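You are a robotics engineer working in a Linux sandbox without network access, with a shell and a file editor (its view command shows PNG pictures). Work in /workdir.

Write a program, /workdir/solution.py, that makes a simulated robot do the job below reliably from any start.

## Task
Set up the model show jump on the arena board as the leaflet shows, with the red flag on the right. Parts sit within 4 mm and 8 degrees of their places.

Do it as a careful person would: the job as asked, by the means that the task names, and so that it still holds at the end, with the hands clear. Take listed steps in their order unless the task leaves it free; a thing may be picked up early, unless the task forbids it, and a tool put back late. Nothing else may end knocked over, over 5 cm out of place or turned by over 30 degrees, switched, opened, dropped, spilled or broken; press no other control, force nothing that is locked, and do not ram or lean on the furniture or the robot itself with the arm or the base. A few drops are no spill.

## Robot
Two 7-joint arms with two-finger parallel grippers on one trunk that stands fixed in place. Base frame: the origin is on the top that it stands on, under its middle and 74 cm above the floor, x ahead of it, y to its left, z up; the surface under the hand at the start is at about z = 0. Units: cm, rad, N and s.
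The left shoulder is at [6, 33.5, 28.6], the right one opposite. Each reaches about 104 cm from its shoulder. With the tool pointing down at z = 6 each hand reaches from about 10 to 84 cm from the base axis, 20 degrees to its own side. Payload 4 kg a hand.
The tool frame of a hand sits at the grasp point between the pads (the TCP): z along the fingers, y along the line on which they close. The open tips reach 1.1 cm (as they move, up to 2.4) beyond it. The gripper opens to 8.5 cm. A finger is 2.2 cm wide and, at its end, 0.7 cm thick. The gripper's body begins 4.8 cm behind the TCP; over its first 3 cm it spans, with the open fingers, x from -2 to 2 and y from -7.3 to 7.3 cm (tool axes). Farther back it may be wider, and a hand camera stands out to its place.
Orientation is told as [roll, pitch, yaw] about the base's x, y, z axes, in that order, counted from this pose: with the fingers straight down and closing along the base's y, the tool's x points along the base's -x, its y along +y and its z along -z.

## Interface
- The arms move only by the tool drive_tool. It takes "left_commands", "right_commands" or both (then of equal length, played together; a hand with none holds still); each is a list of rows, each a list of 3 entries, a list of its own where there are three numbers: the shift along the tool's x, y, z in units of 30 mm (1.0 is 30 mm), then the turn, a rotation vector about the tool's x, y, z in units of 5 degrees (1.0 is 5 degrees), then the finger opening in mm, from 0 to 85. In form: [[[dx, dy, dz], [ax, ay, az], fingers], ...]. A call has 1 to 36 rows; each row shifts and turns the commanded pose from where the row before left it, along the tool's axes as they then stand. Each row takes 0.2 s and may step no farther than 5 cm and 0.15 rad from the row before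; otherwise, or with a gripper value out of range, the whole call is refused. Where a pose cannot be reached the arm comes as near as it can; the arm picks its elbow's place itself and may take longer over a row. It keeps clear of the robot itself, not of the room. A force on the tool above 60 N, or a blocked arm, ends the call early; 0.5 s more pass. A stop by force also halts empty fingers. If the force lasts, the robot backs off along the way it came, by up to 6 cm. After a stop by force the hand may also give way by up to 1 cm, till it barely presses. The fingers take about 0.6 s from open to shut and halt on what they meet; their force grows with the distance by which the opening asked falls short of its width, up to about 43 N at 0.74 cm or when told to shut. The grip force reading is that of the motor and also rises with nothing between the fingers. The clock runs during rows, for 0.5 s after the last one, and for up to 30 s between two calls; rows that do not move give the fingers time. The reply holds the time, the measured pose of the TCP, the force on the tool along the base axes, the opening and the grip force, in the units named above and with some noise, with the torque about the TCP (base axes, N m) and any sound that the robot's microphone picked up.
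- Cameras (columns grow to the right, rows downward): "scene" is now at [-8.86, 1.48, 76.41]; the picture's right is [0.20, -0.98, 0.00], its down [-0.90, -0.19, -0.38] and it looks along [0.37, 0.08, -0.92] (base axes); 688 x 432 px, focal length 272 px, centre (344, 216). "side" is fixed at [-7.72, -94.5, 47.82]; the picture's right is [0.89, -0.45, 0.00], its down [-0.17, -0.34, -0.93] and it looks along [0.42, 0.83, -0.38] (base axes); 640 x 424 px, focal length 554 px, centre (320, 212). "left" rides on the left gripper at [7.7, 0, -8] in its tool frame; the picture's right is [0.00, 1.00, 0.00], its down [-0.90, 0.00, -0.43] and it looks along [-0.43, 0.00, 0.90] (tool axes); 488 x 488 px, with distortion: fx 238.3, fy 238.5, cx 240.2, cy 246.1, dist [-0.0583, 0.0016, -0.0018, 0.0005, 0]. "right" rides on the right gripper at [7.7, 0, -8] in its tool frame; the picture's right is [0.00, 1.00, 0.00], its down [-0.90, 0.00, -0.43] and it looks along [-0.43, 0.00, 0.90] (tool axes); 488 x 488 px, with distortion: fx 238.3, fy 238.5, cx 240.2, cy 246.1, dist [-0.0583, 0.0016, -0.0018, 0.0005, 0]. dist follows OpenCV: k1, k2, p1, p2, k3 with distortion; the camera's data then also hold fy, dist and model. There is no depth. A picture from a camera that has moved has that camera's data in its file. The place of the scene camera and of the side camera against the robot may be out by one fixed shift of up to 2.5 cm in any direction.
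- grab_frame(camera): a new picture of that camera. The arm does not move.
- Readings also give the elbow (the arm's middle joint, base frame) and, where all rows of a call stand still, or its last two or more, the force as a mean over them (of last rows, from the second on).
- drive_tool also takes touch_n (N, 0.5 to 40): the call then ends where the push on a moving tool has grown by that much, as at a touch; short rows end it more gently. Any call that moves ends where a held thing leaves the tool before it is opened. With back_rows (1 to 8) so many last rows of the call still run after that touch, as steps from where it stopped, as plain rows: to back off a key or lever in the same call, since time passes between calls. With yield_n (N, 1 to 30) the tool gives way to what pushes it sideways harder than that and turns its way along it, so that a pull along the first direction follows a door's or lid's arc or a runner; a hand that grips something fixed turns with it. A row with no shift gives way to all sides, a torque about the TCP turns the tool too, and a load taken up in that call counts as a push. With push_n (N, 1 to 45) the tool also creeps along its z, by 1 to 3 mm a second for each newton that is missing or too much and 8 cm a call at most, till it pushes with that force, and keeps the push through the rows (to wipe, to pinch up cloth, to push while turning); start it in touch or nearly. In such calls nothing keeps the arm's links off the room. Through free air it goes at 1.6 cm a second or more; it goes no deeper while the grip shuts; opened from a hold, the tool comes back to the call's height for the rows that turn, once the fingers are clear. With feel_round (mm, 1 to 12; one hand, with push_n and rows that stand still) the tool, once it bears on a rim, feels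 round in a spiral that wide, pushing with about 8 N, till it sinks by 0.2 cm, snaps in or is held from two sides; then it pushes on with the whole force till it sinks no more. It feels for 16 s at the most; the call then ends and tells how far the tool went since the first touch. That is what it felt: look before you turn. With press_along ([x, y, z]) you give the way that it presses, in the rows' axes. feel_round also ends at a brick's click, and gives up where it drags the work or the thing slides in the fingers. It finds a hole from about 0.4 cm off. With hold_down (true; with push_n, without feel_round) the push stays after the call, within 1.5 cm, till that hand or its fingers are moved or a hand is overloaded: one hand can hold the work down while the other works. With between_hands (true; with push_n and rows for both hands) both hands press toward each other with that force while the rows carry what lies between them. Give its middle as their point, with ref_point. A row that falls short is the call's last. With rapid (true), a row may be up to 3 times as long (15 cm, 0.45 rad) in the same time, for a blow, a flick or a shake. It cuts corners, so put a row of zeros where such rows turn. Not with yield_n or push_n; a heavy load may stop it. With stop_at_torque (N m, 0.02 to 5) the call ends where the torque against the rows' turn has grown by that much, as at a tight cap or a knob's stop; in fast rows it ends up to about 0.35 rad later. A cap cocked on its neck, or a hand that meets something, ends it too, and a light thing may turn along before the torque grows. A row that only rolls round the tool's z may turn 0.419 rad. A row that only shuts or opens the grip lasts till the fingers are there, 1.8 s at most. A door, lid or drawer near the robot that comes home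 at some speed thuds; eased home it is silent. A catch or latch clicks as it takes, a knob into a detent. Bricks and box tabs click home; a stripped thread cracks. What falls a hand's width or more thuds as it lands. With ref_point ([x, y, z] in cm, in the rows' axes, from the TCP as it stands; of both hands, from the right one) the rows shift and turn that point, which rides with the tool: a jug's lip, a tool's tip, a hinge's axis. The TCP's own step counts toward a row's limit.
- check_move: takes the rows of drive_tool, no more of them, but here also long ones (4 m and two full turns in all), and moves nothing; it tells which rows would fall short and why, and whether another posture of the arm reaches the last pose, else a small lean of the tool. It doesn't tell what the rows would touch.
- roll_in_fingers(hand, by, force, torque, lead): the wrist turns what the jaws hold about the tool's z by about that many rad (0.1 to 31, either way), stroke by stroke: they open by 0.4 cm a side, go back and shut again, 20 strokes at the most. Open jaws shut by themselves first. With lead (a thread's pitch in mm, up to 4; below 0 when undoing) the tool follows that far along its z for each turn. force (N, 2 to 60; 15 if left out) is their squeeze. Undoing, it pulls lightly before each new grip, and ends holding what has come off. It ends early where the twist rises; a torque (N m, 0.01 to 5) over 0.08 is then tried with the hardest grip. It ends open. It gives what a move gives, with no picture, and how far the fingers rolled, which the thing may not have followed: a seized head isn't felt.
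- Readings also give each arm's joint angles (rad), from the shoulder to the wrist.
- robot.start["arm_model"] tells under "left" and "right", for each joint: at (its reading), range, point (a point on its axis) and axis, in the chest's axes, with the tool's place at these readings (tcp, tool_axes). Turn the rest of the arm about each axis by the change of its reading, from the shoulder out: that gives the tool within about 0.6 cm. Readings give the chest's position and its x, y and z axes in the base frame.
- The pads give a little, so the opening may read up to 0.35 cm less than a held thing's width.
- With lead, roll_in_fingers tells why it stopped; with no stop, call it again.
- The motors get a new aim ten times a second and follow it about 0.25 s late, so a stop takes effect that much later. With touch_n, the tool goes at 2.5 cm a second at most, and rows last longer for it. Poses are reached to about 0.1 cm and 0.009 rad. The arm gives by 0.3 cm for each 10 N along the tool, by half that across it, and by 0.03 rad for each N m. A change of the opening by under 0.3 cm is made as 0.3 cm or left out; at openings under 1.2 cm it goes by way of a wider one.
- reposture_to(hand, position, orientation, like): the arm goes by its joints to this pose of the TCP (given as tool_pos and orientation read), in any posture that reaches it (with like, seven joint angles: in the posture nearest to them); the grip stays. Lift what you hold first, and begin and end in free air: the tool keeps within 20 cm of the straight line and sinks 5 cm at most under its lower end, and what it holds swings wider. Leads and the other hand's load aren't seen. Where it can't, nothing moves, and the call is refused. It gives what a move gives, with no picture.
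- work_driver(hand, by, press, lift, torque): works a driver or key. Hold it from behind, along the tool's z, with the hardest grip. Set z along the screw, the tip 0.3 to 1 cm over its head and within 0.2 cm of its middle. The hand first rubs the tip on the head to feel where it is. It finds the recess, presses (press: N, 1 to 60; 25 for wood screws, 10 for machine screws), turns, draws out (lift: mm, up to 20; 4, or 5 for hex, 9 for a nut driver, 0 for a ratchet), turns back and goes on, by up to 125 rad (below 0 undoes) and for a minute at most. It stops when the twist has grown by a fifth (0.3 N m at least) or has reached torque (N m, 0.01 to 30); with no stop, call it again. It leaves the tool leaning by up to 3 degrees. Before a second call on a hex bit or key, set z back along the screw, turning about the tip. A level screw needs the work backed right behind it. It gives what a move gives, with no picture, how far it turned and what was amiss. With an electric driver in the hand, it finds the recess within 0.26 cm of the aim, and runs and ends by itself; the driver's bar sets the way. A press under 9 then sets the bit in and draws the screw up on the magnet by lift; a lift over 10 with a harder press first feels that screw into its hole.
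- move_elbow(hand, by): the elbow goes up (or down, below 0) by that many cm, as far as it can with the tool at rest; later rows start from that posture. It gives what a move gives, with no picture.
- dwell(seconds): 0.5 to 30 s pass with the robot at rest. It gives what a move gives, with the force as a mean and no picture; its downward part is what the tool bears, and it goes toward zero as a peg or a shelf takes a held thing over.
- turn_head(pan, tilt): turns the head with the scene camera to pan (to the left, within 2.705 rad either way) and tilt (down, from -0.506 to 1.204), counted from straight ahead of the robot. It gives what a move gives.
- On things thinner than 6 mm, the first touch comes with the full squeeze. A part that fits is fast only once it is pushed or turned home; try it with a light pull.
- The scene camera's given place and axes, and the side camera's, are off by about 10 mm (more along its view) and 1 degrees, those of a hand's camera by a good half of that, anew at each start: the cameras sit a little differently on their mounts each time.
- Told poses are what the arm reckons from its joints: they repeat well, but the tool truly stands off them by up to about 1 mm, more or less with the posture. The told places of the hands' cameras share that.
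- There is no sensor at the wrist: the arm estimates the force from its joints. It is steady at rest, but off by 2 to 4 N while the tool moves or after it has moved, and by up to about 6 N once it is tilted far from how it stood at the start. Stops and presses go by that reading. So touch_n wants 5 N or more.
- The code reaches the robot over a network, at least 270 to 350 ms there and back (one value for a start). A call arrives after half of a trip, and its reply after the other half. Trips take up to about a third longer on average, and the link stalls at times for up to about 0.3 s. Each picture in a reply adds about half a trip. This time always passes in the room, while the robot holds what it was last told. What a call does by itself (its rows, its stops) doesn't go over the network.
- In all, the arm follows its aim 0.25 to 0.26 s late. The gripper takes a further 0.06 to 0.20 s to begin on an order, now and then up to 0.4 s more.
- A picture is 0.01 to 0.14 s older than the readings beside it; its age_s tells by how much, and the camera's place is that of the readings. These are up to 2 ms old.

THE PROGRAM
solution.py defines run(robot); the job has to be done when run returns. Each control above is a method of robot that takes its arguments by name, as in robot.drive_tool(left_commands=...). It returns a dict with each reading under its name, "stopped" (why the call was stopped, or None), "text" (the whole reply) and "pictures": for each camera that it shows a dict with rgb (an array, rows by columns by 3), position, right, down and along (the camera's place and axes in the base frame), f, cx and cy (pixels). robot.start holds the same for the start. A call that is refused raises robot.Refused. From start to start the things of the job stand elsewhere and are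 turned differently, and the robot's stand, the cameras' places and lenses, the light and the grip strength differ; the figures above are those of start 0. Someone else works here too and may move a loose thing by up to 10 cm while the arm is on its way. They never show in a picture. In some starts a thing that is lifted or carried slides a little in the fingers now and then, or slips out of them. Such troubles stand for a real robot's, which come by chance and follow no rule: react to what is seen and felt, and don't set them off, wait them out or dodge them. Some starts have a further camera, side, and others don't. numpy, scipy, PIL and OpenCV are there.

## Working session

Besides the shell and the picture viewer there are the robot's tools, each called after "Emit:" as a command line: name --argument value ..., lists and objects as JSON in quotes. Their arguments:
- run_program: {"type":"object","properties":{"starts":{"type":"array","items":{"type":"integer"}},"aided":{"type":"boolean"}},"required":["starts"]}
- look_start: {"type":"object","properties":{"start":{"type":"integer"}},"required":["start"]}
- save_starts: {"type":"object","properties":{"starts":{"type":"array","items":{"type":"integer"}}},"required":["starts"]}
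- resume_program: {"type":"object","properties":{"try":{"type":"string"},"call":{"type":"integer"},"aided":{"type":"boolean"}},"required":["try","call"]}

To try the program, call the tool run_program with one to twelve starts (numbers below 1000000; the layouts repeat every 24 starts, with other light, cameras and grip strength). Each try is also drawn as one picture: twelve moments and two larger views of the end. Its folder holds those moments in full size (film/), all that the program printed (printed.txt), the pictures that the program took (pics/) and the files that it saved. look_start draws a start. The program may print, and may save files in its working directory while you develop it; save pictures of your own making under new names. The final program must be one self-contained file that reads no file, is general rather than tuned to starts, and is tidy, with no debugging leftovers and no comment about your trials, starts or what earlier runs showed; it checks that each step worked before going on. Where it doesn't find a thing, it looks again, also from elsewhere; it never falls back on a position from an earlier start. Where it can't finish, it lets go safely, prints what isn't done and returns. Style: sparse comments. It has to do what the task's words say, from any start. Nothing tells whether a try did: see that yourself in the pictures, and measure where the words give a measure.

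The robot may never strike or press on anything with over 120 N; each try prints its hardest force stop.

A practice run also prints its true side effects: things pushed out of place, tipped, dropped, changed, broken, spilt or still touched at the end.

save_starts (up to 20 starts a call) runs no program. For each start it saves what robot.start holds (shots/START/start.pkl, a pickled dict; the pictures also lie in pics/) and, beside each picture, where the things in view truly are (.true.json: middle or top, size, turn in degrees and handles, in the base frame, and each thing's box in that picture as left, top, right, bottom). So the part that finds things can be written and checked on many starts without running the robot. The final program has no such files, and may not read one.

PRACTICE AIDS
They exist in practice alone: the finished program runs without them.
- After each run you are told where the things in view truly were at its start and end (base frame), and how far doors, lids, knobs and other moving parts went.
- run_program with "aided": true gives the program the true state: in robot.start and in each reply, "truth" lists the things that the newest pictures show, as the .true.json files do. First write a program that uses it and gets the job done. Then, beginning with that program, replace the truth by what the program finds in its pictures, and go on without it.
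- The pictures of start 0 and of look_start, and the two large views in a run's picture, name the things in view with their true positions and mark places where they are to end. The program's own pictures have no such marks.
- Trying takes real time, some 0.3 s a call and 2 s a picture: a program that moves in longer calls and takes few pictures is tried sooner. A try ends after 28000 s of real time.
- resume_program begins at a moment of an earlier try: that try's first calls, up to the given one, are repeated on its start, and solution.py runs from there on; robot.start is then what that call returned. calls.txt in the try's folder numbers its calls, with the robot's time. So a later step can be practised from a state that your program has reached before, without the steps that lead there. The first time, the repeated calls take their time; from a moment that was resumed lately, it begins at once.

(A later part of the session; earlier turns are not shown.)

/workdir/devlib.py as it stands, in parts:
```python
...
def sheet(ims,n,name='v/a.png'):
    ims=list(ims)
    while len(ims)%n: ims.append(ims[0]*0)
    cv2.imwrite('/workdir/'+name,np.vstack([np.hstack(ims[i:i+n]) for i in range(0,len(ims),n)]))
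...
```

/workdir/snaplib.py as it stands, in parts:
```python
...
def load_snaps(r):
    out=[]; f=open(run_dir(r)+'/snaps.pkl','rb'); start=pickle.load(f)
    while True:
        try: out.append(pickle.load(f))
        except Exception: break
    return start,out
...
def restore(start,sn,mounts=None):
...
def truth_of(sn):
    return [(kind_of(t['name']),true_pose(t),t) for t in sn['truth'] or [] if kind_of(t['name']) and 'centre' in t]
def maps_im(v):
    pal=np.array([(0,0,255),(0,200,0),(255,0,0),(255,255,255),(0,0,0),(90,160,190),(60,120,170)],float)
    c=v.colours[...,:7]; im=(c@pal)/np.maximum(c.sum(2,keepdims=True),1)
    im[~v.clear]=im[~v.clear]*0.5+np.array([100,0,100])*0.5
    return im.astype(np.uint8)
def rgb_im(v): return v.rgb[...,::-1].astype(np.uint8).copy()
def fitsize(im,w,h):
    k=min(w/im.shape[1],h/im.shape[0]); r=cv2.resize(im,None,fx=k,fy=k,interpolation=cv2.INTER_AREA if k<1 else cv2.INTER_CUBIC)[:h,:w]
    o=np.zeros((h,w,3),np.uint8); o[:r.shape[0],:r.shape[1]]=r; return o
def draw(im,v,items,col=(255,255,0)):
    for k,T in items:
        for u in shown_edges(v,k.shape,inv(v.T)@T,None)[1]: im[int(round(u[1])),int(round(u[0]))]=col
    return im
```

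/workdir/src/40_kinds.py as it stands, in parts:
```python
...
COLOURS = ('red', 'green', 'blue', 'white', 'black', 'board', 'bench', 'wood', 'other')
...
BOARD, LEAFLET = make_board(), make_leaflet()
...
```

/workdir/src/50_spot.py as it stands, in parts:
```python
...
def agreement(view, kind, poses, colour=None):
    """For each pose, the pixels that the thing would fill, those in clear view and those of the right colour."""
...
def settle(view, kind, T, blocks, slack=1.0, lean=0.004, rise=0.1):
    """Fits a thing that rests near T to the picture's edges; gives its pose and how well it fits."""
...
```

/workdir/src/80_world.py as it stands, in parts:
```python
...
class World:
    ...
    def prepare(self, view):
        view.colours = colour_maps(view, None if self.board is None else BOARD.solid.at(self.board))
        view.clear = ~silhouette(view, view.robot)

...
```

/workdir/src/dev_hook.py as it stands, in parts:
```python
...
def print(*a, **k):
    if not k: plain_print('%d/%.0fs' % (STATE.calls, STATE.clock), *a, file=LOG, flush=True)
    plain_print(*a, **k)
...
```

```bash
cd /workdir && ls runs runs/010_start16 runs/010_start16/film && cat snaplib.py devlib.py truthlib.py | head -220
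```

```text
runs:
003_start2
004_start16
005_start16
006_start16
007_start16
008_start16
009_start16
010_start16

runs/010_start16:
calls.txt
film
film.png
log.txt
pics
printed.txt
snaps.pkl
solution.py

runs/010_start16/film:
00_0s.png
01_40s.png
02_66s.png
03_112s.png
04_166s.png
05_240s.png
06_301s.png
07_425s.png
08_593s.png
09_777s.png
10_865s.png
11_1004s.png
from truthlib import *
KINDS={k.name:k for k in KIT}
def run_dir(r): return sorted(glob.glob('/workdir/runs/%03d_*'%r))[0] if isinstance(r,int) else r
def load_snaps(r):
    out=[]; f=open(run_dir(r)+'/snaps.pkl','rb'); start=pickle.load(f)
    while True:
        try: out.append(pickle.load(f))
        except Exception: break
    return start,out
class Stub:
    class Refused(Exception): pass
    def __init__(s,start,sn): s.start=start; s.sn=sn
    def grab_frame(s,camera):
        pic=dict(s.sn['pic']); pic['rgb']=cv2.imdecode(pic['rgb'],-1); return {'pictures':{camera:pic}}
def restore(start,sn,mounts=None):
    job=Job(Stub(start,sn)); w=job.world
    w.board,w.house,w.leaflet,w.unseen=sn['board'],sn['house'],sn['leaflet'],sn['unseen']; w.stands=[Solid(*s) for s in sn['stands']]
    w.loose=[Thing(KINDS[k],T,e) for k,T,e,d in sn['loose']]
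    for t,l in zip(w.loose,sn['loose']): t.doubt=l[3]
    for s in w.slots: s.filled=s.name in sn['filled']
    w.fallen={KINDS[k] for k in sn['fallen']}; job.scene_mount=(mounts or sn)['scene_mount']; job.margin=sn['margin']
    for a in job.arms:
        d=sn['arms'][a.name]
        for k in ('tool','aim','q','width','opening','mount','hold'): setattr(a,k,d[k])
        if mounts: a.mount=mounts['arms'][a.name]['mount']
        a.load=d['load'] and Thing(KINDS[d['load']],np.eye(4),0)
        if w.house is not None: job.choose_rest(a)
        if sn['busy']==a.name: job.busy=a
    arm=None if sn['cam']=='scene' else job.arms[sn['cam']=='right']
    return job,arm,job.look(arm)
def truth_of(sn):
    return [(kind_of(t['name']),true_pose(t),t) for t in sn['truth'] or [] if kind_of(t['name']) and 'centre' in t]
def maps_im(v):
    pal=np.array([(0,0,255),(0,200,0),(255,0,0),(255,255,255),(0,0,0),(90,160,190),(60,120,170)],float)
    c=v.colours[...,:7]; im=(c@pal)/np.maximum(c.sum(2,keepdims=True),1)
    im[~v.clear]=im[~v.clear]*0.5+np.array([100,0,100])*0.5
    return im.astype(np.uint8)
def rgb_im(v): return v.rgb[...,::-1].astype(np.uint8).copy()
def fitsize(im,w,h):
    k=min(w/im.shape[1],h/im.shape[0]); r=cv2.resize(im,None,fx=k,fy=k,interpolation=cv2.INTER_AREA if k<1 else cv2.INTER_CUBIC)[:h,:w]
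    o=np.zeros((h,w,3),np.uint8); o[:r.shape[0],:r.shape[1]]=r; return o
def draw(im,v,items,col=(255,255,0)):
    for k,T in items:
        for u in shown_edges(v,k.shape,inv(v.T)@T,None)[1]: im[int(round(u[1])),int(round(u[0]))]=col
    return im
import pickle,time,glob,json,sys
for _f in sorted(glob.glob('/workdir/src/[0-9]*.py')): exec(compile(open(_f).read(),_f,'exec'))
np.set_printoptions(precision=3,suppress=True,linewidth=160)
def tool_of(st,h): return pose(st[h+'_tool_pos'],Rotation.from_euler('xyz',st[h+'_orientation']).as_matrix()@DOWN)
def overlay(view,items,centre=None,half=None,size=600,gamma=1.0,flip=True,blocks=None):
    """items: (shape,T,colour)"""
    pts=[shown_edges(view,s,inv(view.T)@T,None if blocks is None else blocks.at(inv(view.T)))[1] for s,T,c in items]
    allp=np.vstack(pts) if pts else np.zeros((0,2))
    if centre is None: centre=(allp.min(0)+allp.max(0))/2 if len(allp) else view.size/2
    if half is None: half=np.ptp(allp,axis=0).max()/2+12 if len(allp) else 200
    k=size/(2*half); s=-1 if flip else 1
    A=np.array([[s*k,0,size/2-s*k*centre[0]],[0,s*k,size/2-s*k*centre[1]]])
    im=cv2.warpAffine((255*(view.rgb[...,::-1]/255)**gamma).astype(np.uint8),A,(size,size),flags=cv2.INTER_CUBIC)
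    for p,(sh,T,c) in zip(pts,items):
        for u in p@A[:,:2].T+A[:,2]: cv2.circle(im,(int(u[0]*16),int(u[1]*16)),16,c,-1,cv2.LINE_AA,4)
    return im
def sheet(ims,n,name='v/a.png'):
    ims=list(ims)
    while len(ims)%n: ims.append(ims[0]*0)
    cv2.imwrite('/workdir/'+name,np.vstack([np.hstack(ims[i:i+n]) for i in range(0,len(ims),n)]))
def rectify(view,T,a,b,k,ticks=1.0,gamma=1.0):
    """plane z=0 of T; a,b spans of x,y; y up"""
    xs=np.arange(a[0],a[1],1/k); ys=np.arange(b[1],b[0],-1/k)
    A,B=np.meshgrid(xs,ys)
    uv=view.project(place(T,np.stack([A,B,0*A],-1))).astype(np.float32)
    im=cv2.remap((255*(view.rgb[...,::-1]/255)**gamma).astype(np.uint8),uv[...,0],uv[...,1],cv2.INTER_CUBIC)
    for x in np.arange(np.ceil(a[0]/ticks),a[1]/ticks)*ticks:
        c=int(round((x-a[0])*k)); 
        if c<im.shape[1]: im[::4,c]=(255,0,255); cv2.putText(im,'%g'%x,(c,10),0,.35,(255,0,0))
    for y in np.arange(np.ceil(b[0]/ticks),b[1]/ticks)*ticks:
        c=int(round((b[1]-y)*k)); 
        if c<im.shape[0]: im[c,::4]=(255,0,255); cv2.putText(im,'%g'%y,(0,c),0,.35,(255,0,0))
    return im
def plan_view(items,size=500,k=3.0,c=(25,0)):
    """items: (solid,colour); top view"""
    im=np.full((size,size,3),255,np.uint8); P=lambda p:(int(size/2-k*(p[1]-c[1])),int(size/2-k*(p[0]-c[0])))
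    for sol,col in items:
        for cs in sol.corners(): cv2.polylines(im,[cv2.convexHull(np.array([P(p) for p in cs]))],True,col,1)
    im[0]=0; im[:,0]=0
    return im
def job_view(job,extra=(),**kw):
    return plan_view([(job.world.things(),(0,120,0)),(job.world.fixtures(0),(128,128,128))]+[(a.body(),(255,0,0)) for a in job.arms]+[(s,(0,0,255)) for s in extra],**kw)
from devlib import *
from scipy.optimize import least_squares
def kind_of(n):
    return {'arena board':BOARD,'short standard':STANDARD['short'],'tall standard':STANDARD['tall'],'jump cup':CUP,'red striped pole':POLE['short'],'blue striped pole':POLE['tall'],'brick wall':WALL,'flower planter':PLANTER,'white flag':FLAG[-1],'red flag':FLAG[1]}.get(n)
def true_pose(t):
    k=kind_of(t['name'])
    return flat(*t['centre'],rad(t['yaw']))@pose(-k.middle)
def robot_solids(st,kin,cam):
    out=[TRUNK]
    for h in HANDS:
        T=tool_of(st,h); w=st[h+'_grip_width']
        out+=[kin[h].base]
        out+=[(finger_solid(w)+PALM).at(T)] if h==cam else [hand_solid(w).at(T),kin[h].links(np.array(st[h+'_joint angles']))]
    return join(out)
def kin_of(d):
    chest=pose(d['chest position'],np.array(d['chest axes']).T)
    return {h:Kinematics(d['arm_model'][h],chest) for h in HANDS}
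def load_start(s):
    d=pickle.load(open(f'/workdir/shots/{s}/start.pkl','rb')); tr={}
    for c in ('scene','left','right','side'):
        f=glob.glob(f'/workdir/shots/{s}/pics/*{c}*.true.json')
        j=json.load(open(f[0])); tr[c]=j if isinstance(j,list) else j.get('things',j)
    return d,tr
```

```bash
cd /workdir && awk -F/ '$1>=150 && $1<=235' runs/010_start16/log.txt | cut -c1-300
```

```text
150/364s     drive l move_exactly>move 1 [ 16.91 -13.14   3.9 ] y20.0 t0.1 err [ 0.06 -0.11  0.06] 0.53 w 3.71 F [-0.8, -0.7, 1.1] q [ 1.2  0.7 -0.2  1.7  0.2  0.7 -1.8]  
151/365s     drive l move_exactly>move 1 [ 16.85 -13.03   3.84] y19.5 t0.5 err [ 0.02 -0.05  0.02] 0.38 w 3.71 F [1.0, 0.3, 1.4] q [ 1.2  0.7 -0.2  1.7  0.2  0.7 -1.8]  
152/366s     drive l move_exactly>move 1 [ 16.88 -13.14   3.87] y19.5 t0.1 err [ 0.01 -0.11  0.01] 0.33 w 3.71 F [0.8, 0.4, 1.4] q [ 1.2  0.7 -0.2  1.7  0.2  0.7 -1.8]  
153/368s     drive l take>set_fingers 3 [ 16.89 -13.08   3.89] y20.0 t0.1 err [ 0.02 -0.05  0.03] 0.53 w 2.2 F [1.0, -0.3, 1.2] q [ 1.2  0.7 -0.2  1.7  0.2  0.7 -1.8]  
154/370s     drive l <module>>take 8 [ 16.9  -13.14   9.92] y20.0 t0.1 err [ 0.03 -0.11  0.06] 0.53 w 2.2 F [0.5, 1.0, 0.3] q [ 1.2  0.6 -0.2  1.7  0.2  0.8 -1.8]  
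155/374s     drive l fit_in>travel 16 [25.48  7.04  8.48] y89.6 t0.2 err [ 0.    0.   -0.02] 0.11 w 2.2 F [0.5, 0.1, 1.0] q [ 1.   0.4  0.1  2.2 -0.1  0.5 -2.4]  
156/374s PIC 29 left <module>>fit_in>sight_slot
156/374s see_load ('score 0.77', 'moved', array([-0.04,  0.05, -0.01]), array([-0., -0.,  0.])) (0.0s)
156/374s see_board [31.06  1.9   0.03] y-90.0 t0.0 (0.1s)
156/374s sight_slot [25.51  6.93  5.22] y90.0 t0.1 (0.1s)
157/376s     drive l fit_in>move 1 [25.49  6.9   8.54] y90.1 t0.2 err [-0.02 -0.03  0.02] 0.15 w 2.2 F [0.0, -1.1, -0.2] q [ 1.   0.4  0.1  2.2 -0.1  0.5 -2.4]  
158/377s     drive l fit_in>move 3 [25.47  6.92  6.19] y90.1 t0.2 err [-0.04 -0.01 -0.03] 0.15 w 2.2 F [1.1, -0.4, 0.5] q [ 1.   0.5  0.1  2.2 -0.1  0.4 -2.4]  
159/377s PIC 30 left <module>>fit_in>sight_slot
159/377s see_load ('score 0.77', 'moved', array([ 0.  ,  0.03, -0.02]), array([-0., -0.,  0.])) (0.0s)
159/377s see_board [31.07  1.91  0.01] y-90.0 t0.1 (0.1s)
159/377s sight_slot [25.49  6.94  5.19] y90.0 t0.2 (0.1s)
160/379s     drive l move_exactly>move 1 [25.48  6.9   5.93] y90.1 t0.3 err [-0.06 -0.05  0.01] 0.30 w 2.2 F [1.2, 0.0, 0.5] q [ 1.   0.5  0.1  2.2 -0.1  0.4 -2.4]  
161/380s     drive l move_exactly>move 1 [25.49  6.98  5.8 ] y90.1 t0.2 err [-0.06 -0.01 -0.09] 0.43 w 2.2 F [1.4, -1.3, 0.8] q [ 1.   0.5  0.1  2.2 -0.1  0.4 -2.4]  
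162/381s     drive l move_exactly>move 1 [25.51  6.86  5.92] y89.6 t0.3 err [-0.05 -0.08 -0.06] 0.18 w 2.2 F [0.8, -0.9, 1.6] q [ 1.   0.5  0.1  2.2 -0.1  0.4 -2.3]  
163/382s     drive l move_exactly>move 1 [25.51  6.99  5.91] y90.1 t0.2 err [-0.03 -0.03 -0.04] 0.13 w 2.2 F [0.4, 0.4, 0.8] q [ 1.   0.5  0.1  2.2 -0.1  0.4 -2.4]  
164/385s     drive l fit_in>lower 11 [25.54  6.97  5.16] y90.1 t0.2 err [-0.   -0.05  0.53] 0.13 w 2.2 F [1.3, -1.0, 2.4] q [ 1.   0.5  0.1  2.2 -0.1  0.4 -2.4] TOUCH 
164/385s lower short -0.03 (0.0s)
165/386s     drive l let_go>move 1 [25.54  6.97  5.16] y90.1 t0.2 err [ 0.    0.   -0.05] 0.13 w 2.2 F [1.2, -1.0, 2.4] q [ 1.   0.5  0.1  2.2 -0.1  0.4 -2.4]  
166/388s     drive l let_go>set_fingers 3 [25.53  6.97  5.19] y90.1 t0.2 err [-0.01  0.   -0.02] 0.13 w 2.99 F [0.2, 0.2, 1.3] q [ 1.   0.5  0.1  2.2 -0.1  0.4 -2.4]  
167/390s     drive l fit_in>let_go 7 [25.6  7.  13.8] y90.1 t0.1 err [0.06 0.03 0.09] 0.22 w 2.99 F [0.2, -0.5, -0.7] q [ 1.1  0.3  0.2  2.1 -0.1  0.7 -2.4]  
168/390s PIC 31 left _run_code><module>>fit_in
168/390s see_board [31.01  1.92 -0.01] y-90.1 t0.0 (0.1s)
168/390s see_slot ('the left planter', True) (0.0s)
168/390s choose ('short standard', '[46.87 24.09  0.5 ] y92.6 t0.1', 'left', 'w', 1.4, '[46.85 24.08 12.11] y92.6 t0.1', 'the left short standard', 'cost 0.2') (0.2s)
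169/393s     drive l approach>travel 8 [46.8  24.26 20.47] y92.5 t0.3 err [-0.04  0.18 -0.14] 0.42 w 5.0 F [0.6, -1.6, 0.9] q [ 0.4  0.4  0.3  1.8 -0.1  1.  -1.7]  
170/393s PIC 32 left _run_code><module>>approach
170/393s observe ('lack', ['tall standard', 'white flag'], [('blue pole', '[29.73 38.98  1.82] y89.0 t0.0', 0.3, 0), ('red pole', '[24.67 39.06  1.78] y-90.9 t0.0', 0.36, 0), ('short standard', '[46.98 23.99  0.53] y92.6 t0.1', 0.12, 0), ('tall standard', '[46.63 29.7   0.52] y91.6 t0.0', 0.19, 1), 
170/393s choose ('short standard', '[46.98 23.99  0.53] y92.6 t0.1', 'left', 'w', 1.4, '[46.96 23.98 12.14] y92.6 t0.1', 'the left short standard', 'cost -0.5') (0.2s)
171/395s     drive l <module>>take 3 [46.94 24.07 20.59] y93.0 t0.3 err [-0.01  0.09 -0.05] 0.57 w 2.88 F [-0.4, -0.3, 0.6] q [ 0.4  0.4  0.3  1.8 -0.1  1.  -1.7]  
172/400s     drive l take>move 19 [46.91 24.08 11.99] y93.0 t0.3 err [-0.05  0.1  -0.15] 0.58 w 2.88 F [1.6, -1.1, 3.1] q [ 0.4  0.5  0.3  1.9 -0.2  0.8 -1.6]  
173/401s     drive l move_exactly>move 1 [47.02 23.93 12.24] y92.4 t0.3 err [ 0.    0.05 -0.06] 0.39 w 2.88 F [0.7, -0.1, 0.3] q [ 0.4  0.5  0.3  1.9 -0.2  0.8 -1.6]  
174/402s     drive l move_exactly>move 1 [46.86 24.   12.1 ] y92.5 t0.4 err [-0.1   0.07 -0.1 ] 0.27 w 2.88 F [1.0, -1.4, 0.2] q [ 0.4  0.5  0.3  1.9 -0.2  0.8 -1.7]  
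175/403s     drive l move_exactly>move 1 [46.98 24.01 12.09] y92.5 t0.3 err [-0.09  0.1  -0.15] 0.32 w 2.88 F [0.5, -0.5, 1.2] q [ 0.4  0.5  0.3  1.9 -0.2  0.8 -1.6]  
176/404s     drive l move_exactly>move 1 [47.   23.99 12.21] y92.4 t0.4 err [-0.05  0.11 -0.08] 0.24 w 2.88 F [0.7, -1.1, 1.0] q [ 0.4  0.5  0.3  1.9 -0.2  0.8 -1.6]  
177/406s     drive l take>set_fingers 3 [46.98 24.   12.18] y92.5 t0.3 err [-0.07  0.12 -0.11] 0.28 w 1.4 F [0.7, -1.1, 1.0] q [ 0.4  0.5  0.3  1.9 -0.2  0.8 -1.6]  
178/409s     drive l <module>>take 9 [46.97 24.04 18.22] y92.5 t0.3 err [-0.08  0.16 -0.07] 0.28 w 1.4 F [0.9, -0.6, -0.7] q [ 0.4  0.4  0.3  1.8 -0.1  1.  -1.7]  
179/414s     drive l fit_in>travel 19 [31.04 15.46 16.33] y-0.0 t0.2 err [-0.06  0.05 -0.12] 0.14 w 1.4 F [0.5, 0.4, 1.2] q [ 0.5  0.2 -0.1  2.2  0.   0.8 -0.6]  
180/414s PIC 33 left <module>>fit_in>sight_slot
180/414s see_load ('score 0.81', 'moved', array([-0.  ,  0.06, -0.03]), array([0. , 0.1, 0. ])) (0.0s)
180/414s see_board [30.95  1.9   0.03] y-90.0 t0.0 (0.1s)
180/414s sight_slot [31.   15.46 12.25] y-0.0 t0.1 (0.1s)
181/415s     drive l fit_in>move 1 [30.93 15.44 16.35] y-0.0 t0.2 err [-0.07 -0.02 -0.1 ] 0.09 w 1.4 F [0.2, -1.2, 1.8] q [ 0.5  0.2 -0.1  2.2  0.   0.8 -0.6]  
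182/417s     drive l fit_in>move 3 [30.95 15.49 14.05] y0.1 t0.2 err [-0.05  0.03 -0.1 ] 0.14 w 1.4 F [0.5, -0.8, 0.5] q [ 0.5  0.3 -0.1  2.2  0.   0.7 -0.6]  
183/417s PIC 34 left <module>>fit_in>sight_slot
183/417s see_load ('score 0.79', 'moved', array([-0.02, -0.02,  0.  ]), array([ 0.1, -0.1,  0. ])) (0.0s)
183/417s see_board [30.94  1.9  -0.02] y-90.0 t0.0 (0.1s)
183/417s sight_slot [31.   15.47 12.21] y-0.0 t0.2 (0.1s)
184/418s     drive l move_exactly>move 1 [30.96 15.48 13.81] y0.1 t0.2 err [-0.09  0.04 -0.09] 0.21 w 1.4 F [1.8, -1.4, 0.7] q [ 0.5  0.3 -0.1  2.2  0.   0.7 -0.6]  
185/419s     drive l move_exactly>move 1 [31.1  15.45 13.79] y0.1 t0.2 err [ 0.02  0.02 -0.11] 0.30 w 1.4 F [-0.1, -0.7, 1.1] q [ 0.5  0.3 -0.1  2.2  0.   0.7 -0.6]  
186/420s     drive l move_exactly>move 1 [30.97 15.45 13.77] y-0.0 t0.2 err [-0.01 -0.   -0.14] 0.28 w 1.4 F [-0.2, -0.1, -0.1] q [ 0.5  0.3 -0.1  2.2  0.   0.7 -0.6]  
187/421s     drive l move_exactly>move 1 [30.98 15.48 13.89] y0.1 t0.2 err [-0.03  0.01 -0.06] 0.38 w 1.4 F [0.2, -0.7, -0.6] q [ 0.5  0.3 -0.1  2.2  0.   0.7 -0.6]  
188/425s     drive l fit_in>lower 19 [30.98 15.49 12.3 ] y0.1 t0.2 err [-0.03  0.02  0.63] 0.38 w 1.4 F [0.5, 0.1, 1.6] q [ 0.5  0.3 -0.1  2.2  0.   0.6 -0.6] TOUCH 
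188/425s lower short 0.09 (0.0s)
189/426s     drive l let_go>move 1 [31.   15.48 12.3 ] y0.1 t0.2 err [ 0.02 -0.01 -0.05] 0.38 w 1.4 F [0.5, 0.2, 1.6] q [ 0.5  0.3 -0.1  2.2  0.   0.6 -0.6]  
190/428s     drive l let_go>set_fingers 3 [30.98 15.49 12.33] y0.1 t0.2 err [ 0.    0.   -0.02] 0.38 w 2.2 F [0.7, 0.5, 0.9] q [ 0.5  0.3 -0.1  2.2  0.   0.6 -0.6]  
191/430s     drive l fit_in>let_go 7 [30.98 15.51 20.82] y0.1 t0.1 err [ 0.    0.02 -0.03] 0.39 w 2.2 F [1.1, 0.4, -0.9] q [ 0.5  0.1 -0.1  2.1  0.   0.9 -0.6]  
192/430s PIC 35 left _run_code><module>>fit_in
192/430s see_board [30.95  1.92 -0.01] y-90.0 t0.0 (0.1s)
192/430s see_slot ('the left short standard', True) (0.0s)
192/430s choose ('short standard', '[46.56 35.2   0.51] y-177.3 t0.0', 'left', 'w', 1.4, '[46.56 35.2  12.13] y-87.3 t0.0', 'the right short standard', 'cost 0.6') (0.1s)
193/436s     drive l approach>travel 20 [46.52 35.23 20.53] y-87.0 t0.3 err [-0.04  0.03 -0.1 ] 0.43 w 5.0 F [1.2, -0.2, 1.2] q [-0.1  0.3 -0.1  1.8  0.   1.   1.6]  
194/436s PIC 36 left _run_code><module>>approach
194/436s observe ('lack', ['tall standard', 'white flag'], [('blue pole', '[29.64 38.98  1.8 ] y88.9 t0.0', 0.22, 0), ('red pole', '[24.59 39.06  1.75] y-91.0 t0.0', 0.26, 0), ('tall standard', '[46.2  40.88  0.59] y3.3 t0.1', 0.15, 0), ('short standard', '[46.42 35.26  0.51] y-176.9 t0.1', 0.12, 0)
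194/436s choose ('short standard', '[46.42 35.26  0.51] y-176.9 t0.1', 'left', 'w', 1.4, '[46.42 35.25 12.13] y-86.9 t0.0', 'the right short standard', 'cost -0.2') (0.1s)
195/438s     drive l <module>>take 3 [46.37 35.34 20.55] y-87.0 t0.3 err [-0.05  0.09 -0.08] 0.26 w 2.88 F [1.3, -1.3, 0.6] q [-0.1  0.3 -0.1  1.8  0.   1.   1.6]  
196/443s     drive l take>move 19 [46.33 35.31 12.01] y-87.0 t0.2 err [-0.09  0.06 -0.12] 0.24 w 2.88 F [0.2, -0.1, 1.2] q [-0.1  0.5 -0.1  1.9  0.   0.7  1.5]  
197/444s     drive l move_exactly>move 1 [46.46 35.31 12.16] y-86.4 t0.3 err [-0.05  0.13 -0.09] 0.43 w 2.88 F [-0.1, -0.1, 0.6] q [-0.1  0.5 -0.1  1.9  0.1  0.7  1.5]  
198/445s     drive l move_exactly>move 1 [46.43 35.2  12.15] y-86.9 t0.4 err [-0.04  0.08 -0.06] 0.48 w 2.88 F [0.7, -1.3, -0.3] q [-0.1  0.5 -0.1  1.9  0.   0.8  1.5]  
199/446s     drive l move_exactly>move 1 [46.41 35.21 12.15] y-86.9 t0.2 err [-0.05  0.04 -0.04] 0.47 w 2.88 F [-0.2, -0.6, 0.8] q [-0.1  0.5 -0.1  1.9  0.   0.7  1.5]  
200/448s     drive l take>set_fingers 3 [46.41 35.21 12.15] y-86.9 t0.2 err [-0.05  0.04 -0.04] 0.47 w 1.4 F [-0.1, -0.5, 0.8] q [-0.1  0.5 -0.1  1.9  0.   0.7  1.5]  
201/450s     drive l <module>>take 8 [46.38 35.23 18.11] y-86.9 t0.2 err [-0.08  0.06 -0.08] 0.47 w 1.4 F [0.3, -0.5, -0.7] q [-0.1  0.4 -0.1  1.8  0.   0.9  1.5]  
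202/456s     drive l fit_in>travel 23 [ 30.99 -11.61  16.37] y-89.7 t0.3 err [ 0.06  0.03 -0.07] 0.40 w 1.4 F [0.8, 0.1, 1.1] q [ 0.9  0.6 -0.2  1.5  0.1  1.   0.4]  
203/456s PIC 37 left <module>>fit_in>sight_slot
203/456s see_load ('score 0.95', 'moved', array([-0.91,  0.06, -0.03]), array([-0. , -4.6,  0. ])) (0.3s)
203/456s see_board [31.01  1.97  0.04] y-90.2 t0.0 (0.1s)
203/456s sight_slot [ 31.01 -11.55  12.28] y-90.2 t4.6 (0.4s)
204/458s     drive l fit_in>move 1 [ 31.12 -11.52  16.46] y-89.8 t4.6 err [ 0.11  0.03 -0.02] 0.38 w 1.4 F [0.4, 0.2, 1.3] q [ 0.9  0.6 -0.2  1.6  0.1  0.9  0.4]  
205/459s     drive l fit_in>move 3 [ 31.15 -11.57  14.12] y-89.7 t4.6 err [ 0.14 -0.02 -0.06] 0.50 w 1.4 F [1.1, 0.3, 1.4] q [ 0.9  0.6 -0.2  1.6  0.1  0.9  0.4]  
206/459s PIC 38 left <module>>fit_in>sight_slot
206/459s see_load ('score 0.97', 'moved', array([-0.02, -0.02, -0.02]), array([ 0.1, -0.1,  0. ])) (0.0s)
206/459s see_board [30.98  2.01  0.01] y-90.1 t0.0 (0.1s)
206/459s sight_slot [ 31.02 -11.51  12.25] y-90.0 t4.7 (0.1s)
207/461s     drive l move_exactly>move 1 [ 30.99 -11.52  13.88] y-90.2 t4.6 err [ 0.11 -0.03 -0.03] 0.35 w 1.4 F [-0.4, -0.6, 1.6] q [ 0.9  0.6 -0.2  1.6  0.1  0.9  0.4]  
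208/462s     drive l move_exactly>move 1 [ 30.99 -11.51  13.8 ] y-90.2 t4.6 err [ 0.07 -0.04 -0.08] 0.31 w 1.4 F [0.1, -0.1, 1.0] q [ 0.9  0.6 -0.2  1.6  0.1  0.9  0.4]  
209/463s     drive l move_exactly>move 1 [ 30.98 -11.52  13.86] y-90.2 t5.1 err [ 0.03 -0.05 -0.06] 0.21 w 1.4 F [-0.1, -0.6, -0.7] q [ 0.9  0.6 -0.2  1.6  0.1  0.9  0.5]  
210/464s     drive l move_exactly>move 1 [ 31.09 -11.4   13.86] y-89.7 t4.6 err [ 0.1   0.06 -0.05] 0.41 w 1.4 F [-1.3, 0.9, -0.1] q [ 0.9  0.6 -0.2  1.6  0.1  0.9  0.5]  
211/468s     drive l fit_in>lower 16 [ 31.08 -11.42  12.24] y-89.7 t4.6 err [0.09 0.04 0.48] 0.41 w 1.4 F [0.1, -0.8, 1.2] q [ 0.9  0.6 -0.2  1.6  0.1  0.8  0.4] TOUCH 
211/468s lower short -0.01 (0.0s)
212/469s     drive l let_go>move 1 [ 31.08 -11.43  12.24] y-89.7 t4.6 err [ 0.   -0.01 -0.05] 0.41 w 1.4 F [0.0, -0.7, 1.3] q [ 0.9  0.6 -0.2  1.6  0.1  0.8  0.4]  
213/470s     drive l let_go>set_fingers 3 [ 31.06 -11.44  12.31] y-89.7 t4.6 err [-0.02 -0.02  0.02] 0.41 w 2.2 F [-0.1, -1.7, 1.5] q [ 0.9  0.6 -0.2  1.6  0.1  0.8  0.4]  
214/473s     drive l fit_in>let_go 7 [ 31.11 -11.46  20.84] y-89.7 t4.6 err [ 0.03 -0.04  0.05] 0.41 w 2.2 F [-0.5, -0.8, -0.7] q [ 0.9  0.5 -0.2  1.5  0.1  1.1  0.5]  
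215/473s PIC 39 left _run_code><module>>fit_in
215/473s see_board [31.    2.    0.01] y-90.2 t0.0 (0.1s)
215/473s see_slot ('the right short standard', True) (0.0s)
215/473s choose ('tall standard', '[46.2  40.88  0.59] y3.3 t0.1', 'left', 'w', 1.4, '[46.18 40.86 16.2 ] y-86.7 t0.1', 'the left tall standard', 'cost 0.3') (0.1s)
216/478s     drive l approach>travel 15 [46.03 40.82 24.67] y-86.7 t0.2 err [-0.14 -0.04 -0.03] 0.21 w 5.0 F [1.0, -0.2, 0.3] q [-0.2  0.3 -0.   1.7  0.   1.1  1.7]  
217/478s PIC 40 left _run_code><module>>approach
217/478s observe ('lack', ['tall standard', 'white flag'], [('blue pole', '[29.61 38.98  1.76] y88.9 t0.0', 0.21, 0), ('red pole', '[24.59 39.06  1.73] y-91.0 t0.0', 0.24, 0), ('tall standard', '[46.2  40.88  0.59] y3.3 t0.1', 0.3, 1), ('white flag', '[ 42.88 -11.08   0.01] y-78.9 t0.0', 0.26, 1)]) 
218/486s     drive l look_from>travel 25 [46.3  55.11 29.95] y85.9 t0.2 err [-0.25  0.06 -0.05] 0.48 w 8.5 F [1.5, -1.6, -0.4] q [-0.1  0.4  0.6  1.4 -0.2  1.4 -0.8]  
219/486s PIC 41 left search>look_at>look_from
219/486s observe ('lack', ['tall standard', 'white flag'], [('white flag', '[ 42.88 -11.08   0.01] y-78.9 t0.0', 0.26, 1)]) (0.9s)
220/495s     drive l look_from>travel 36 [43.12 29.34 23.88] y-164.1 t0.3 err [-0.22  0.05 -0.12] 0.44 w 8.5 F [1.3, 1.0, 0.7] q [-0.2  0.3 -0.4  1.8  0.1  1.1  2.6]  
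221/495s PIC 42 left search>look_at>look_from
221/495s observe ('lack', ['tall standard', 'white flag'], [('blue pole', '[29.72 39.03  1.79] y89.1 t0.0', 0.18, 0), ('red pole', '[24.71 39.12  1.79] y-90.9 t0.1', 0.2, 0), ('white flag', '[ 42.88 -11.08   0.01] y-78.9 t0.0', 0.26, 1), ('tall standard', '[42.53  9.72  0.49] y-90.4 t0.1', 0.22, 0)]
221/495s choose ('tall standard', '[42.53  9.72  0.49] y-90.4 t0.1', 'left', 'w', 1.4, '[42.55  9.74 16.1 ] y179.6 t0.1', 'the left tall standard', 'cost 0.1') (0.1s)
222/499s     drive l approach>travel 6 [42.72  9.67 24.69] y179.7 t0.2 err [ 0.17 -0.08  0.09] 0.19 w 5.0 F [0.6, 0.2, 1.5] q [ 0.2  0.4 -0.5  1.6  0.2  1.2  2.4]  
223/499s PIC 43 left _run_code><module>>approach
223/499s observe ('lack', ['tall standard', 'cup'], [('cup', '[43.9  -5.04 -0.04] y-55.9 t0.0', 0.18, 1), ('white flag', '[ 42.68 -13.01  -0.02] y-118.5 t0.0', 0.24, 0), ('tall standard', '[42.53  9.79  0.47] y-89.4 t0.1', 0.13, 0)]) (1.1s)
223/499s choose ('tall standard', '[42.53  9.79  0.47] y-89.4 t0.1', 'left', 'w', 1.4, '[42.53  9.82 16.09] y-179.4 t0.1', 'the left tall standard', 'cost -0.6') (0.1s)
224/502s     drive l <module>>take 3 [42.63  9.76 24.68] y-179.2 t0.2 err [ 0.1  -0.08  0.09] 0.25 w 2.88 F [1.3, -0.8, 0.5] q [ 0.2  0.4 -0.5  1.6  0.2  1.2  2.4]  
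225/506s     drive l take>move 19 [42.62  9.76 16.14] y-179.2 t0.3 err [ 0.09 -0.06  0.05] 0.28 w 2.88 F [0.9, -0.1, 0.3] q [ 0.2  0.5 -0.5  1.8  0.3  0.9  2.3]  
226/508s     drive l move_exactly>move 1 [42.49  9.84 16.09] y-179.7 t0.2 err [ 0.05 -0.04  0.06] 0.26 w 2.88 F [0.2, -0.8, 1.8] q [ 0.2  0.5 -0.5  1.8  0.3  0.9  2.3]  
227/508s     drive l move_exactly>move 1 [42.61  9.77 16.1 ] y-179.2 t0.3 err [ 0.13 -0.09  0.07] 0.43 w 2.88 F [1.2, 0.5, 1.3] q [ 0.2  0.5 -0.5  1.8  0.3  0.9  2.3]  
228/510s     drive l move_exactly>move 1 [42.49  9.77 16.11] y-179.2 t0.2 err [ 0.08 -0.14  0.09] 0.63 w 2.88 F [1.0, -1.2, 1.0] q [ 0.2  0.5 -0.5  1.8  0.3  0.9  2.3]  
229/511s     drive l move_exactly>move 1 [42.51  9.88 16.1 ] y-179.7 t0.3 err [ 0.06 -0.08  0.11] 0.25 w 2.88 F [1.0, -0.9, 0.4] q [ 0.2  0.5 -0.5  1.8  0.3  0.9  2.3]  
230/512s     drive l take>set_fingers 3 [42.51  9.88 16.09] y-179.7 t0.3 err [ 0.06 -0.08  0.1 ] 0.25 w 1.4 F [1.0, -1.0, 0.3] q [ 0.2  0.5 -0.5  1.8  0.3  0.9  2.3]  
231/515s     drive l <module>>take 8 [42.51  9.93 22.11] y-179.7 t0.4 err [ 0.06 -0.04  0.12] 0.36 w 1.4 F [0.0, -1.1, -0.6] q [ 0.2  0.4 -0.5  1.7  0.2  1.1  2.4]  
232/519s     drive l fit_in>travel 18 [37.3  15.4  20.48] y-90.1 t0.3 err [ 0.1  -0.08  0.06] 0.27 w 1.4 F [-0.4, -0.9, 0.4] q [ 0.3  0.3 -0.2  1.9  0.1  1.   1. ]  
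233/519s PIC 44 left <module>>fit_in>sight_slot
233/519s see_load ('score 0.96', 'moved', array([-0.06,  0.06, -0.05]), array([ 0.1, -0.1,  0. ])) (0.0s)
233/519s see_board [30.95  1.98  0.01] y-89.9 t0.0 (0.0s)
233/519s sight_slot [37.21 15.42 16.18] y-89.9 t0.1 (0.1s)
234/521s     drive l fit_in>move 1 [37.3  15.31 20.47] y-90.1 t0.4 err [ 0.09 -0.11  0.09] 0.34 w 1.4 F [-0.9, 0.3, 0.1] q [ 0.3  0.3 -0.2  1.9  0.1  1.   1. ]  
235/522s     drive l fit_in>move 3 [37.21 15.32 18.13] y-90.1 t0.4 err [-0.   -0.1   0.05] 0.34 w 1.4 F [-0.2, -1.4, 1.7] q [ 0.3  0.3 -0.2  2.   0.1  0.9  1. ]  
```

```bash
cd /workdir && export OMP_NUM_THREADS=1 && cat > t6.py <<'E'
from snaplib import *
start,S=load_snaps(10)
ims=[]
for i in range(35,47):
    sn=S[i]; job,arm,v=restore(start,sn)
    print(i,sn['call'],[(t['name'],np.round(t.get('centre',t.get('top')),1).tolist(),t.get('yaw')) for t in sn['truth'] if any(k in t['name'] for k in('rack','tall','flag'))])
    im=rgb_im(v); cv2.putText(im,str(i),(5,20),0,.7,(0,0,255),2); ims.append(fitsize(im,400,400))
sheet(ims,4)
E
python t6.py
```

```text
35 192 [('tall standard', [46.2, 40.8, 8.6], -88.0), ('tall standard', [46.7, 29.6, 8.6], -88.0), ('white flag', [43.2, -12.1, 3.0], -80.0), ('red flag', [58.2, -29.8, 3.0], 46.0)]
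36 194 [('tall standard', [46.2, 40.8, 8.6], -88.0), ('tall standard', [46.7, 29.6, 8.6], -88.0), ('white flag', [43.2, -12.1, 3.0], -80.0), ('red flag', [58.2, -29.8, 3.0], 46.0)]
37 203 [('tall standard', [42.5, 9.8, 8.6], -89.0), ('tall standard', [42.4, -2.9, 8.6], -90.0), ('white flag', [42.3, -13.8, 3.0], -117.0), ('red flag', [58.2, -29.8, 3.0], 46.0)]
38 206 [('tall standard', [42.5, 9.8, 8.6], -89.0), ('tall standard', [42.4, -2.9, 8.6], -90.0), ('white flag', [42.3, -13.8, 3.0], -117.0), ('red flag', [58.2, -29.8, 3.0], 46.0)]
39 215 [('tall standard', [42.5, 9.8, 8.6], -89.0), ('tall standard', [42.4, -2.9, 8.6], -90.0), ('white flag', [42.3, -13.8, 3.0], -117.0), ('red flag', [58.2, -29.8, 3.0], 46.0)]
40 217 [('tall standard', [42.5, 9.8, 8.6], -89.0), ('tall standard', [42.4, -2.9, 8.6], -90.0), ('white flag', [42.3, -13.8, 3.0], -117.0), ('red flag', [58.2, -29.8, 3.0], 46.0)]
41 219 [('tall standard', [42.5, 9.8, 8.6], -89.0), ('tall standard', [42.4, -2.9, 8.6], -90.0), ('white flag', [42.3, -13.8, 3.0], -117.0), ('red flag', [58.2, -29.8, 3.0], 46.0)]
42 221 [('tall standard', [42.5, 9.8, 8.6], -89.0), ('tall standard', [42.4, -2.9, 8.6], -90.0), ('white flag', [42.3, -13.8, 3.0], -117.0), ('red flag', [58.2, -29.8, 3.0], 46.0)]
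43 223 [('tall standard', [42.5, 9.8, 8.6], -89.0), ('tall standard', [42.4, -2.9, 8.6], -90.0), ('white flag', [42.3, -13.8, 3.0], -117.0), ('red flag', [58.2, -29.8, 3.0], 46.0)]
44 233 [('tall standard', [37.3, 15.4, 13.0], 0.0), ('tall standard', [42.6, -2.9, 8.6], -90.0), ('white flag', [42.3, -13.8, 3.0], -117.0), ('red flag', [58.2, -29.8, 3.0], 46.0)]
45 236 [('tall standard', [37.2, 15.3, 10.7], 0.0), ('tall standard', [42.6, -2.9, 8.6], -90.0), ('white flag', [42.3, -13.8, 3.0], -117.0), ('red flag', [58.2, -29.8, 3.0], 46.0)]
46 245 [('tall standard', [37.1, 15.5, 8.7], 0.0), ('tall standard', [42.6, -2.9, 8.6], -90.0), ('white flag', [42.3, -13.8, 3.0], -117.0), ('red flag', [58.2, -29.8, 3.0], 46.0)]
```

View /workdir/v/a.png

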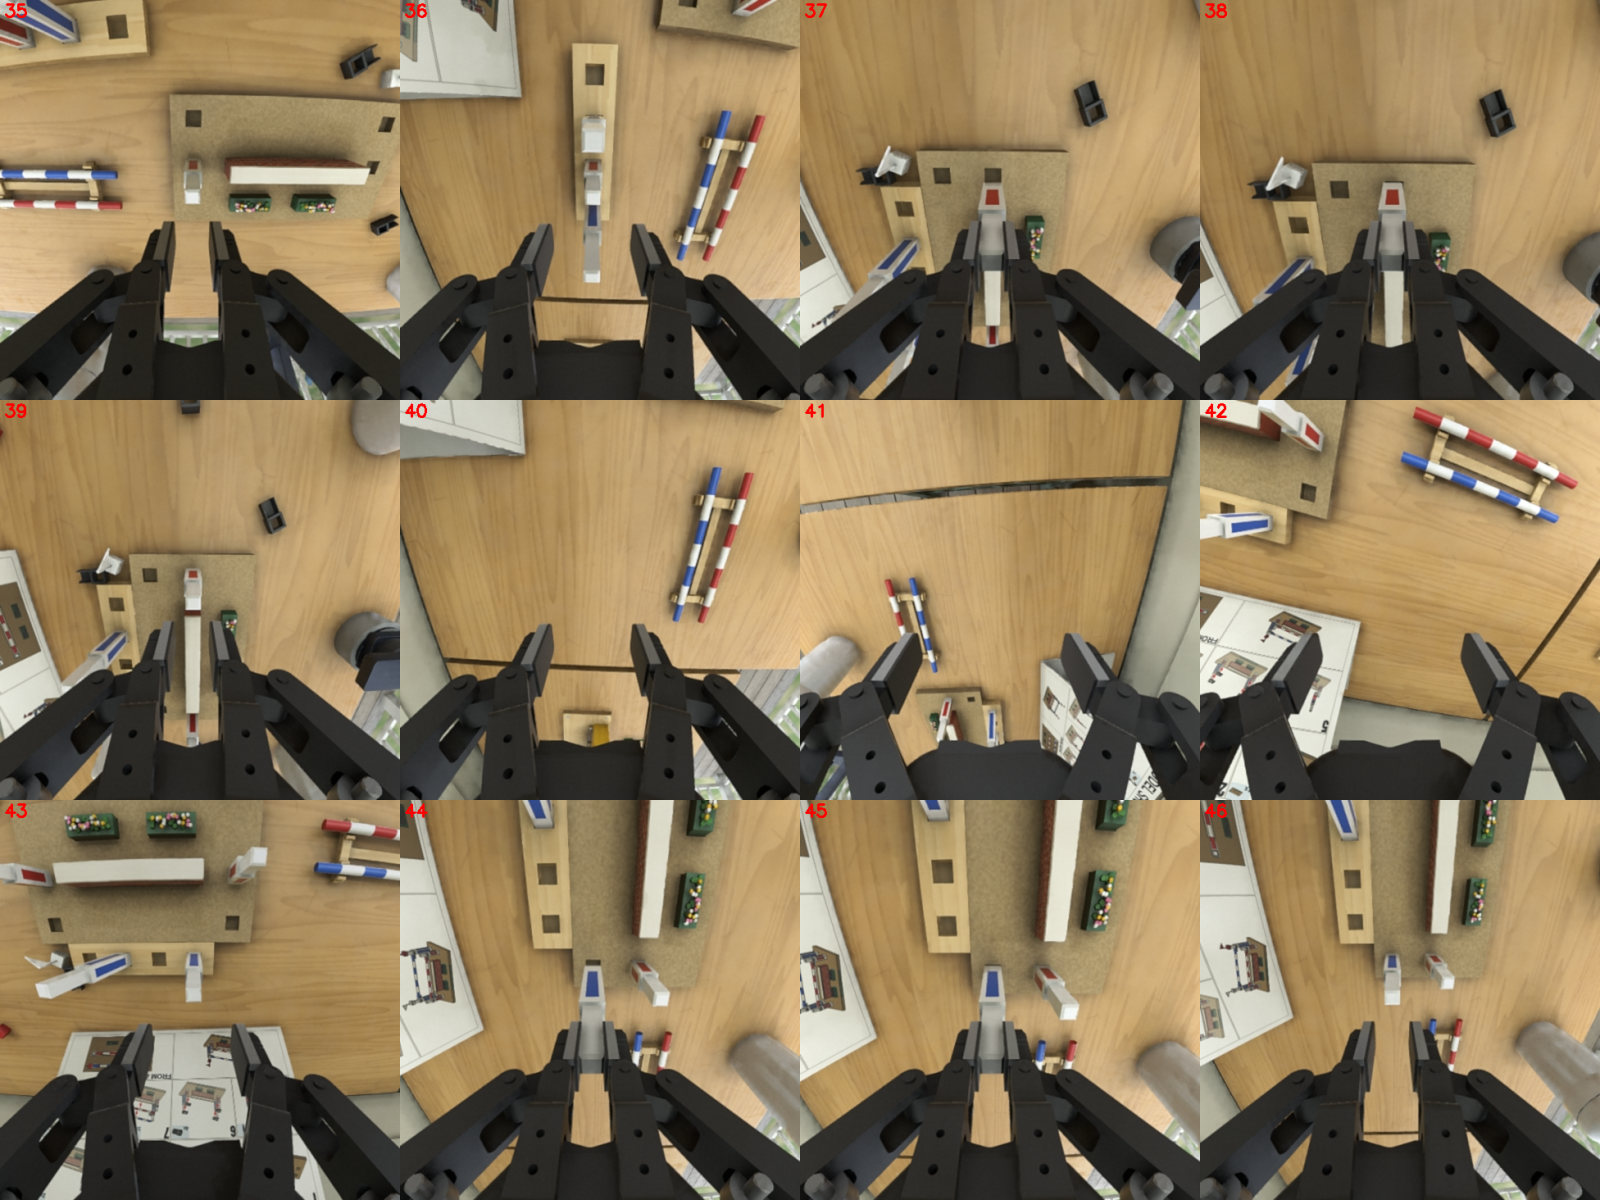

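```bash
cd /workdir && export OMP_NUM_THREADS=1 && cat > t7.py <<'E'
from snaplib import *
start,S=load_snaps(10)
for i in range(30,39):
    sn=S[i]
    print(i,sn['call'],[(k,T[:3,3].round(1).tolist(),d) for k,T,e,d in sn['loose'] if 'tall' in k])
ims=[]
for i in (32,36):
    sn=S[i]; job,arm,v=restore(start,sn); job.world.prepare(v)
    items=[(k,T) for k,T,t in truth_of(sn) if k is not BOARD]
    ims+=[fitsize(draw(rgb_im(v),v,items),700,700),fitsize(maps_im(v),700,700)]
    for k,T in items:
        w,c,r=agreement(v,k,T)
        if c[0]>30: print(i,k.name,T[:3,3].round(1),w,c,r,[(COLOURS[cc],np.round(agreement(v,k,T,cc)).ravel().tolist()) for cc in set(k.colours)],settle(v,k,T,v.robot,0.3)[1])
sheet(ims,2)
E
python t7.py
```

```text
30 159 [('tall standard', [46.6, 29.7, 0.5], 0), ('tall standard', [46.4, 40.7, 0.5], 0)]
31 168 [('tall standard', [46.6, 29.7, 0.5], 0), ('tall standard', [46.4, 40.7, 0.5], 0)]
32 170 [('tall standard', [46.6, 29.7, 0.5], 0), ('tall standard', [46.4, 40.7, 0.5], 0)]
33 180 [('tall standard', [46.6, 29.7, 0.5], np.int64(1)), ('tall standard', [46.4, 40.7, 0.5], 0)]
34 183 [('tall standard', [46.6, 29.7, 0.5], np.int64(1)), ('tall standard', [46.4, 40.7, 0.5], 0)]
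35 192 [('tall standard', [46.6, 29.7, 0.5], np.int64(1)), ('tall standard', [46.4, 40.7, 0.5], 0)]
36 194 [('tall standard', [46.6, 29.7, 0.5], np.int64(1)), ('tall standard', [46.4, 40.7, 0.5], 0)]
37 203 [('tall standard', [46.2, 40.9, 0.6], 0)]
38 206 [('tall standard', [46.2, 40.9, 0.6], 0)]
32 short standard [46.5 35.2  0.5] [2043.363] [2043.363] [1953.745] [('red', [69.0, 69.0, 51.0]), ('white', [1975.0, 1975.0, 1903.0])] 0.8676435
32 short standard [46.9 24.   0.5] [1293.992] [1293.992] [1240.111] [('red', [96.0, 96.0, 96.0]), ('white', [1198.0, 1198.0, 1145.0])] 0.80863005
32 cup [44. -5.  0.] [399.268] [385.127] [340.144] [('black', [399.0, 385.0, 340.0])] 0.7691894
32 red pole [24.7 39.   1.8] [7662.475] [3380.156] [3350.71] [('red', [4529.0, 1793.0, 1793.0]), ('white', [3133.0, 1587.0, 1558.0])] 0.8178249
32 tall standard [46.2 40.8  0.5] [12251.847] [1031.464] [930.827] [('blue', [737.0, 446.0, 424.0]), ('white', [11515.0, 585.0, 507.0])] 0.78053164
32 tall standard [46.7 29.6  0.5] [1747.918] [1747.918] [1706.968] [('blue', [40.0, 40.0, 0.0]), ('white', [1708.0, 1708.0, 1707.0])] 0.7747469
32 blue pole [29.7 39.   1.8] [6751.797] [2941.265] [2941.265] [('blue', [3990.0, 1539.0, 1539.0]), ('white', [2762.0, 1402.0, 1402.0])] 0.9130435
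32 wall [31.   1.9  1.3] [3734.617] [301.501] [254.142] [('red', [2241.0, 302.0, 254.0]), ('white', [1493.0, 0.0, 0.0])] 0.9114151
32 planter [25.5  7.   1.4] [1049.326] [239.099] [172.096] [('other', [213.0, 0.0, 0.0]), ('green', [836.0, 239.0, 172.0])] 0.6086956
36 short standard [46.5 35.2  0.5] [1294.66] [1294.66] [1188.134] [('red', [94.0, 94.0, 88.0]), ('white', [1201.0, 1201.0, 1101.0])] 0.79623324
36 short standard [31.  15.5  0.6] [13048.724] [869.118] [533.682] [('red', [1161.0, 207.0, 207.0]), ('white', [11887.0, 662.0, 326.0])] 0.70765346
36 red pole [24.7 39.   1.8] [2289.153] [2180.019] [2066.44] [('red', [1328.0, 1219.0, 1213.0]), ('white', [961.0, 961.0, 854.0])] 0.8239676
36 tall standard [46.2 40.8  0.5] [2236.998] [2236.998] [2121.699] [('blue', [288.0, 288.0, 229.0]), ('white', [1949.0, 1949.0, 1893.0])] 0.852317
36 tall standard [46.7 29.6  0.5] [1720.189] [1720.189] [1665.467] [('blue', [30.0, 30.0, 0.0]), ('white', [1690.0, 1690.0, 1665.0])] 0.8144655
36 blue pole [29.7 39.   1.8] [2096.] [1995.294] [1960.191] [('blue', [1217.0, 1116.0, 1116.0]), ('white', [879.0, 879.0, 844.0])] 0.867052
```

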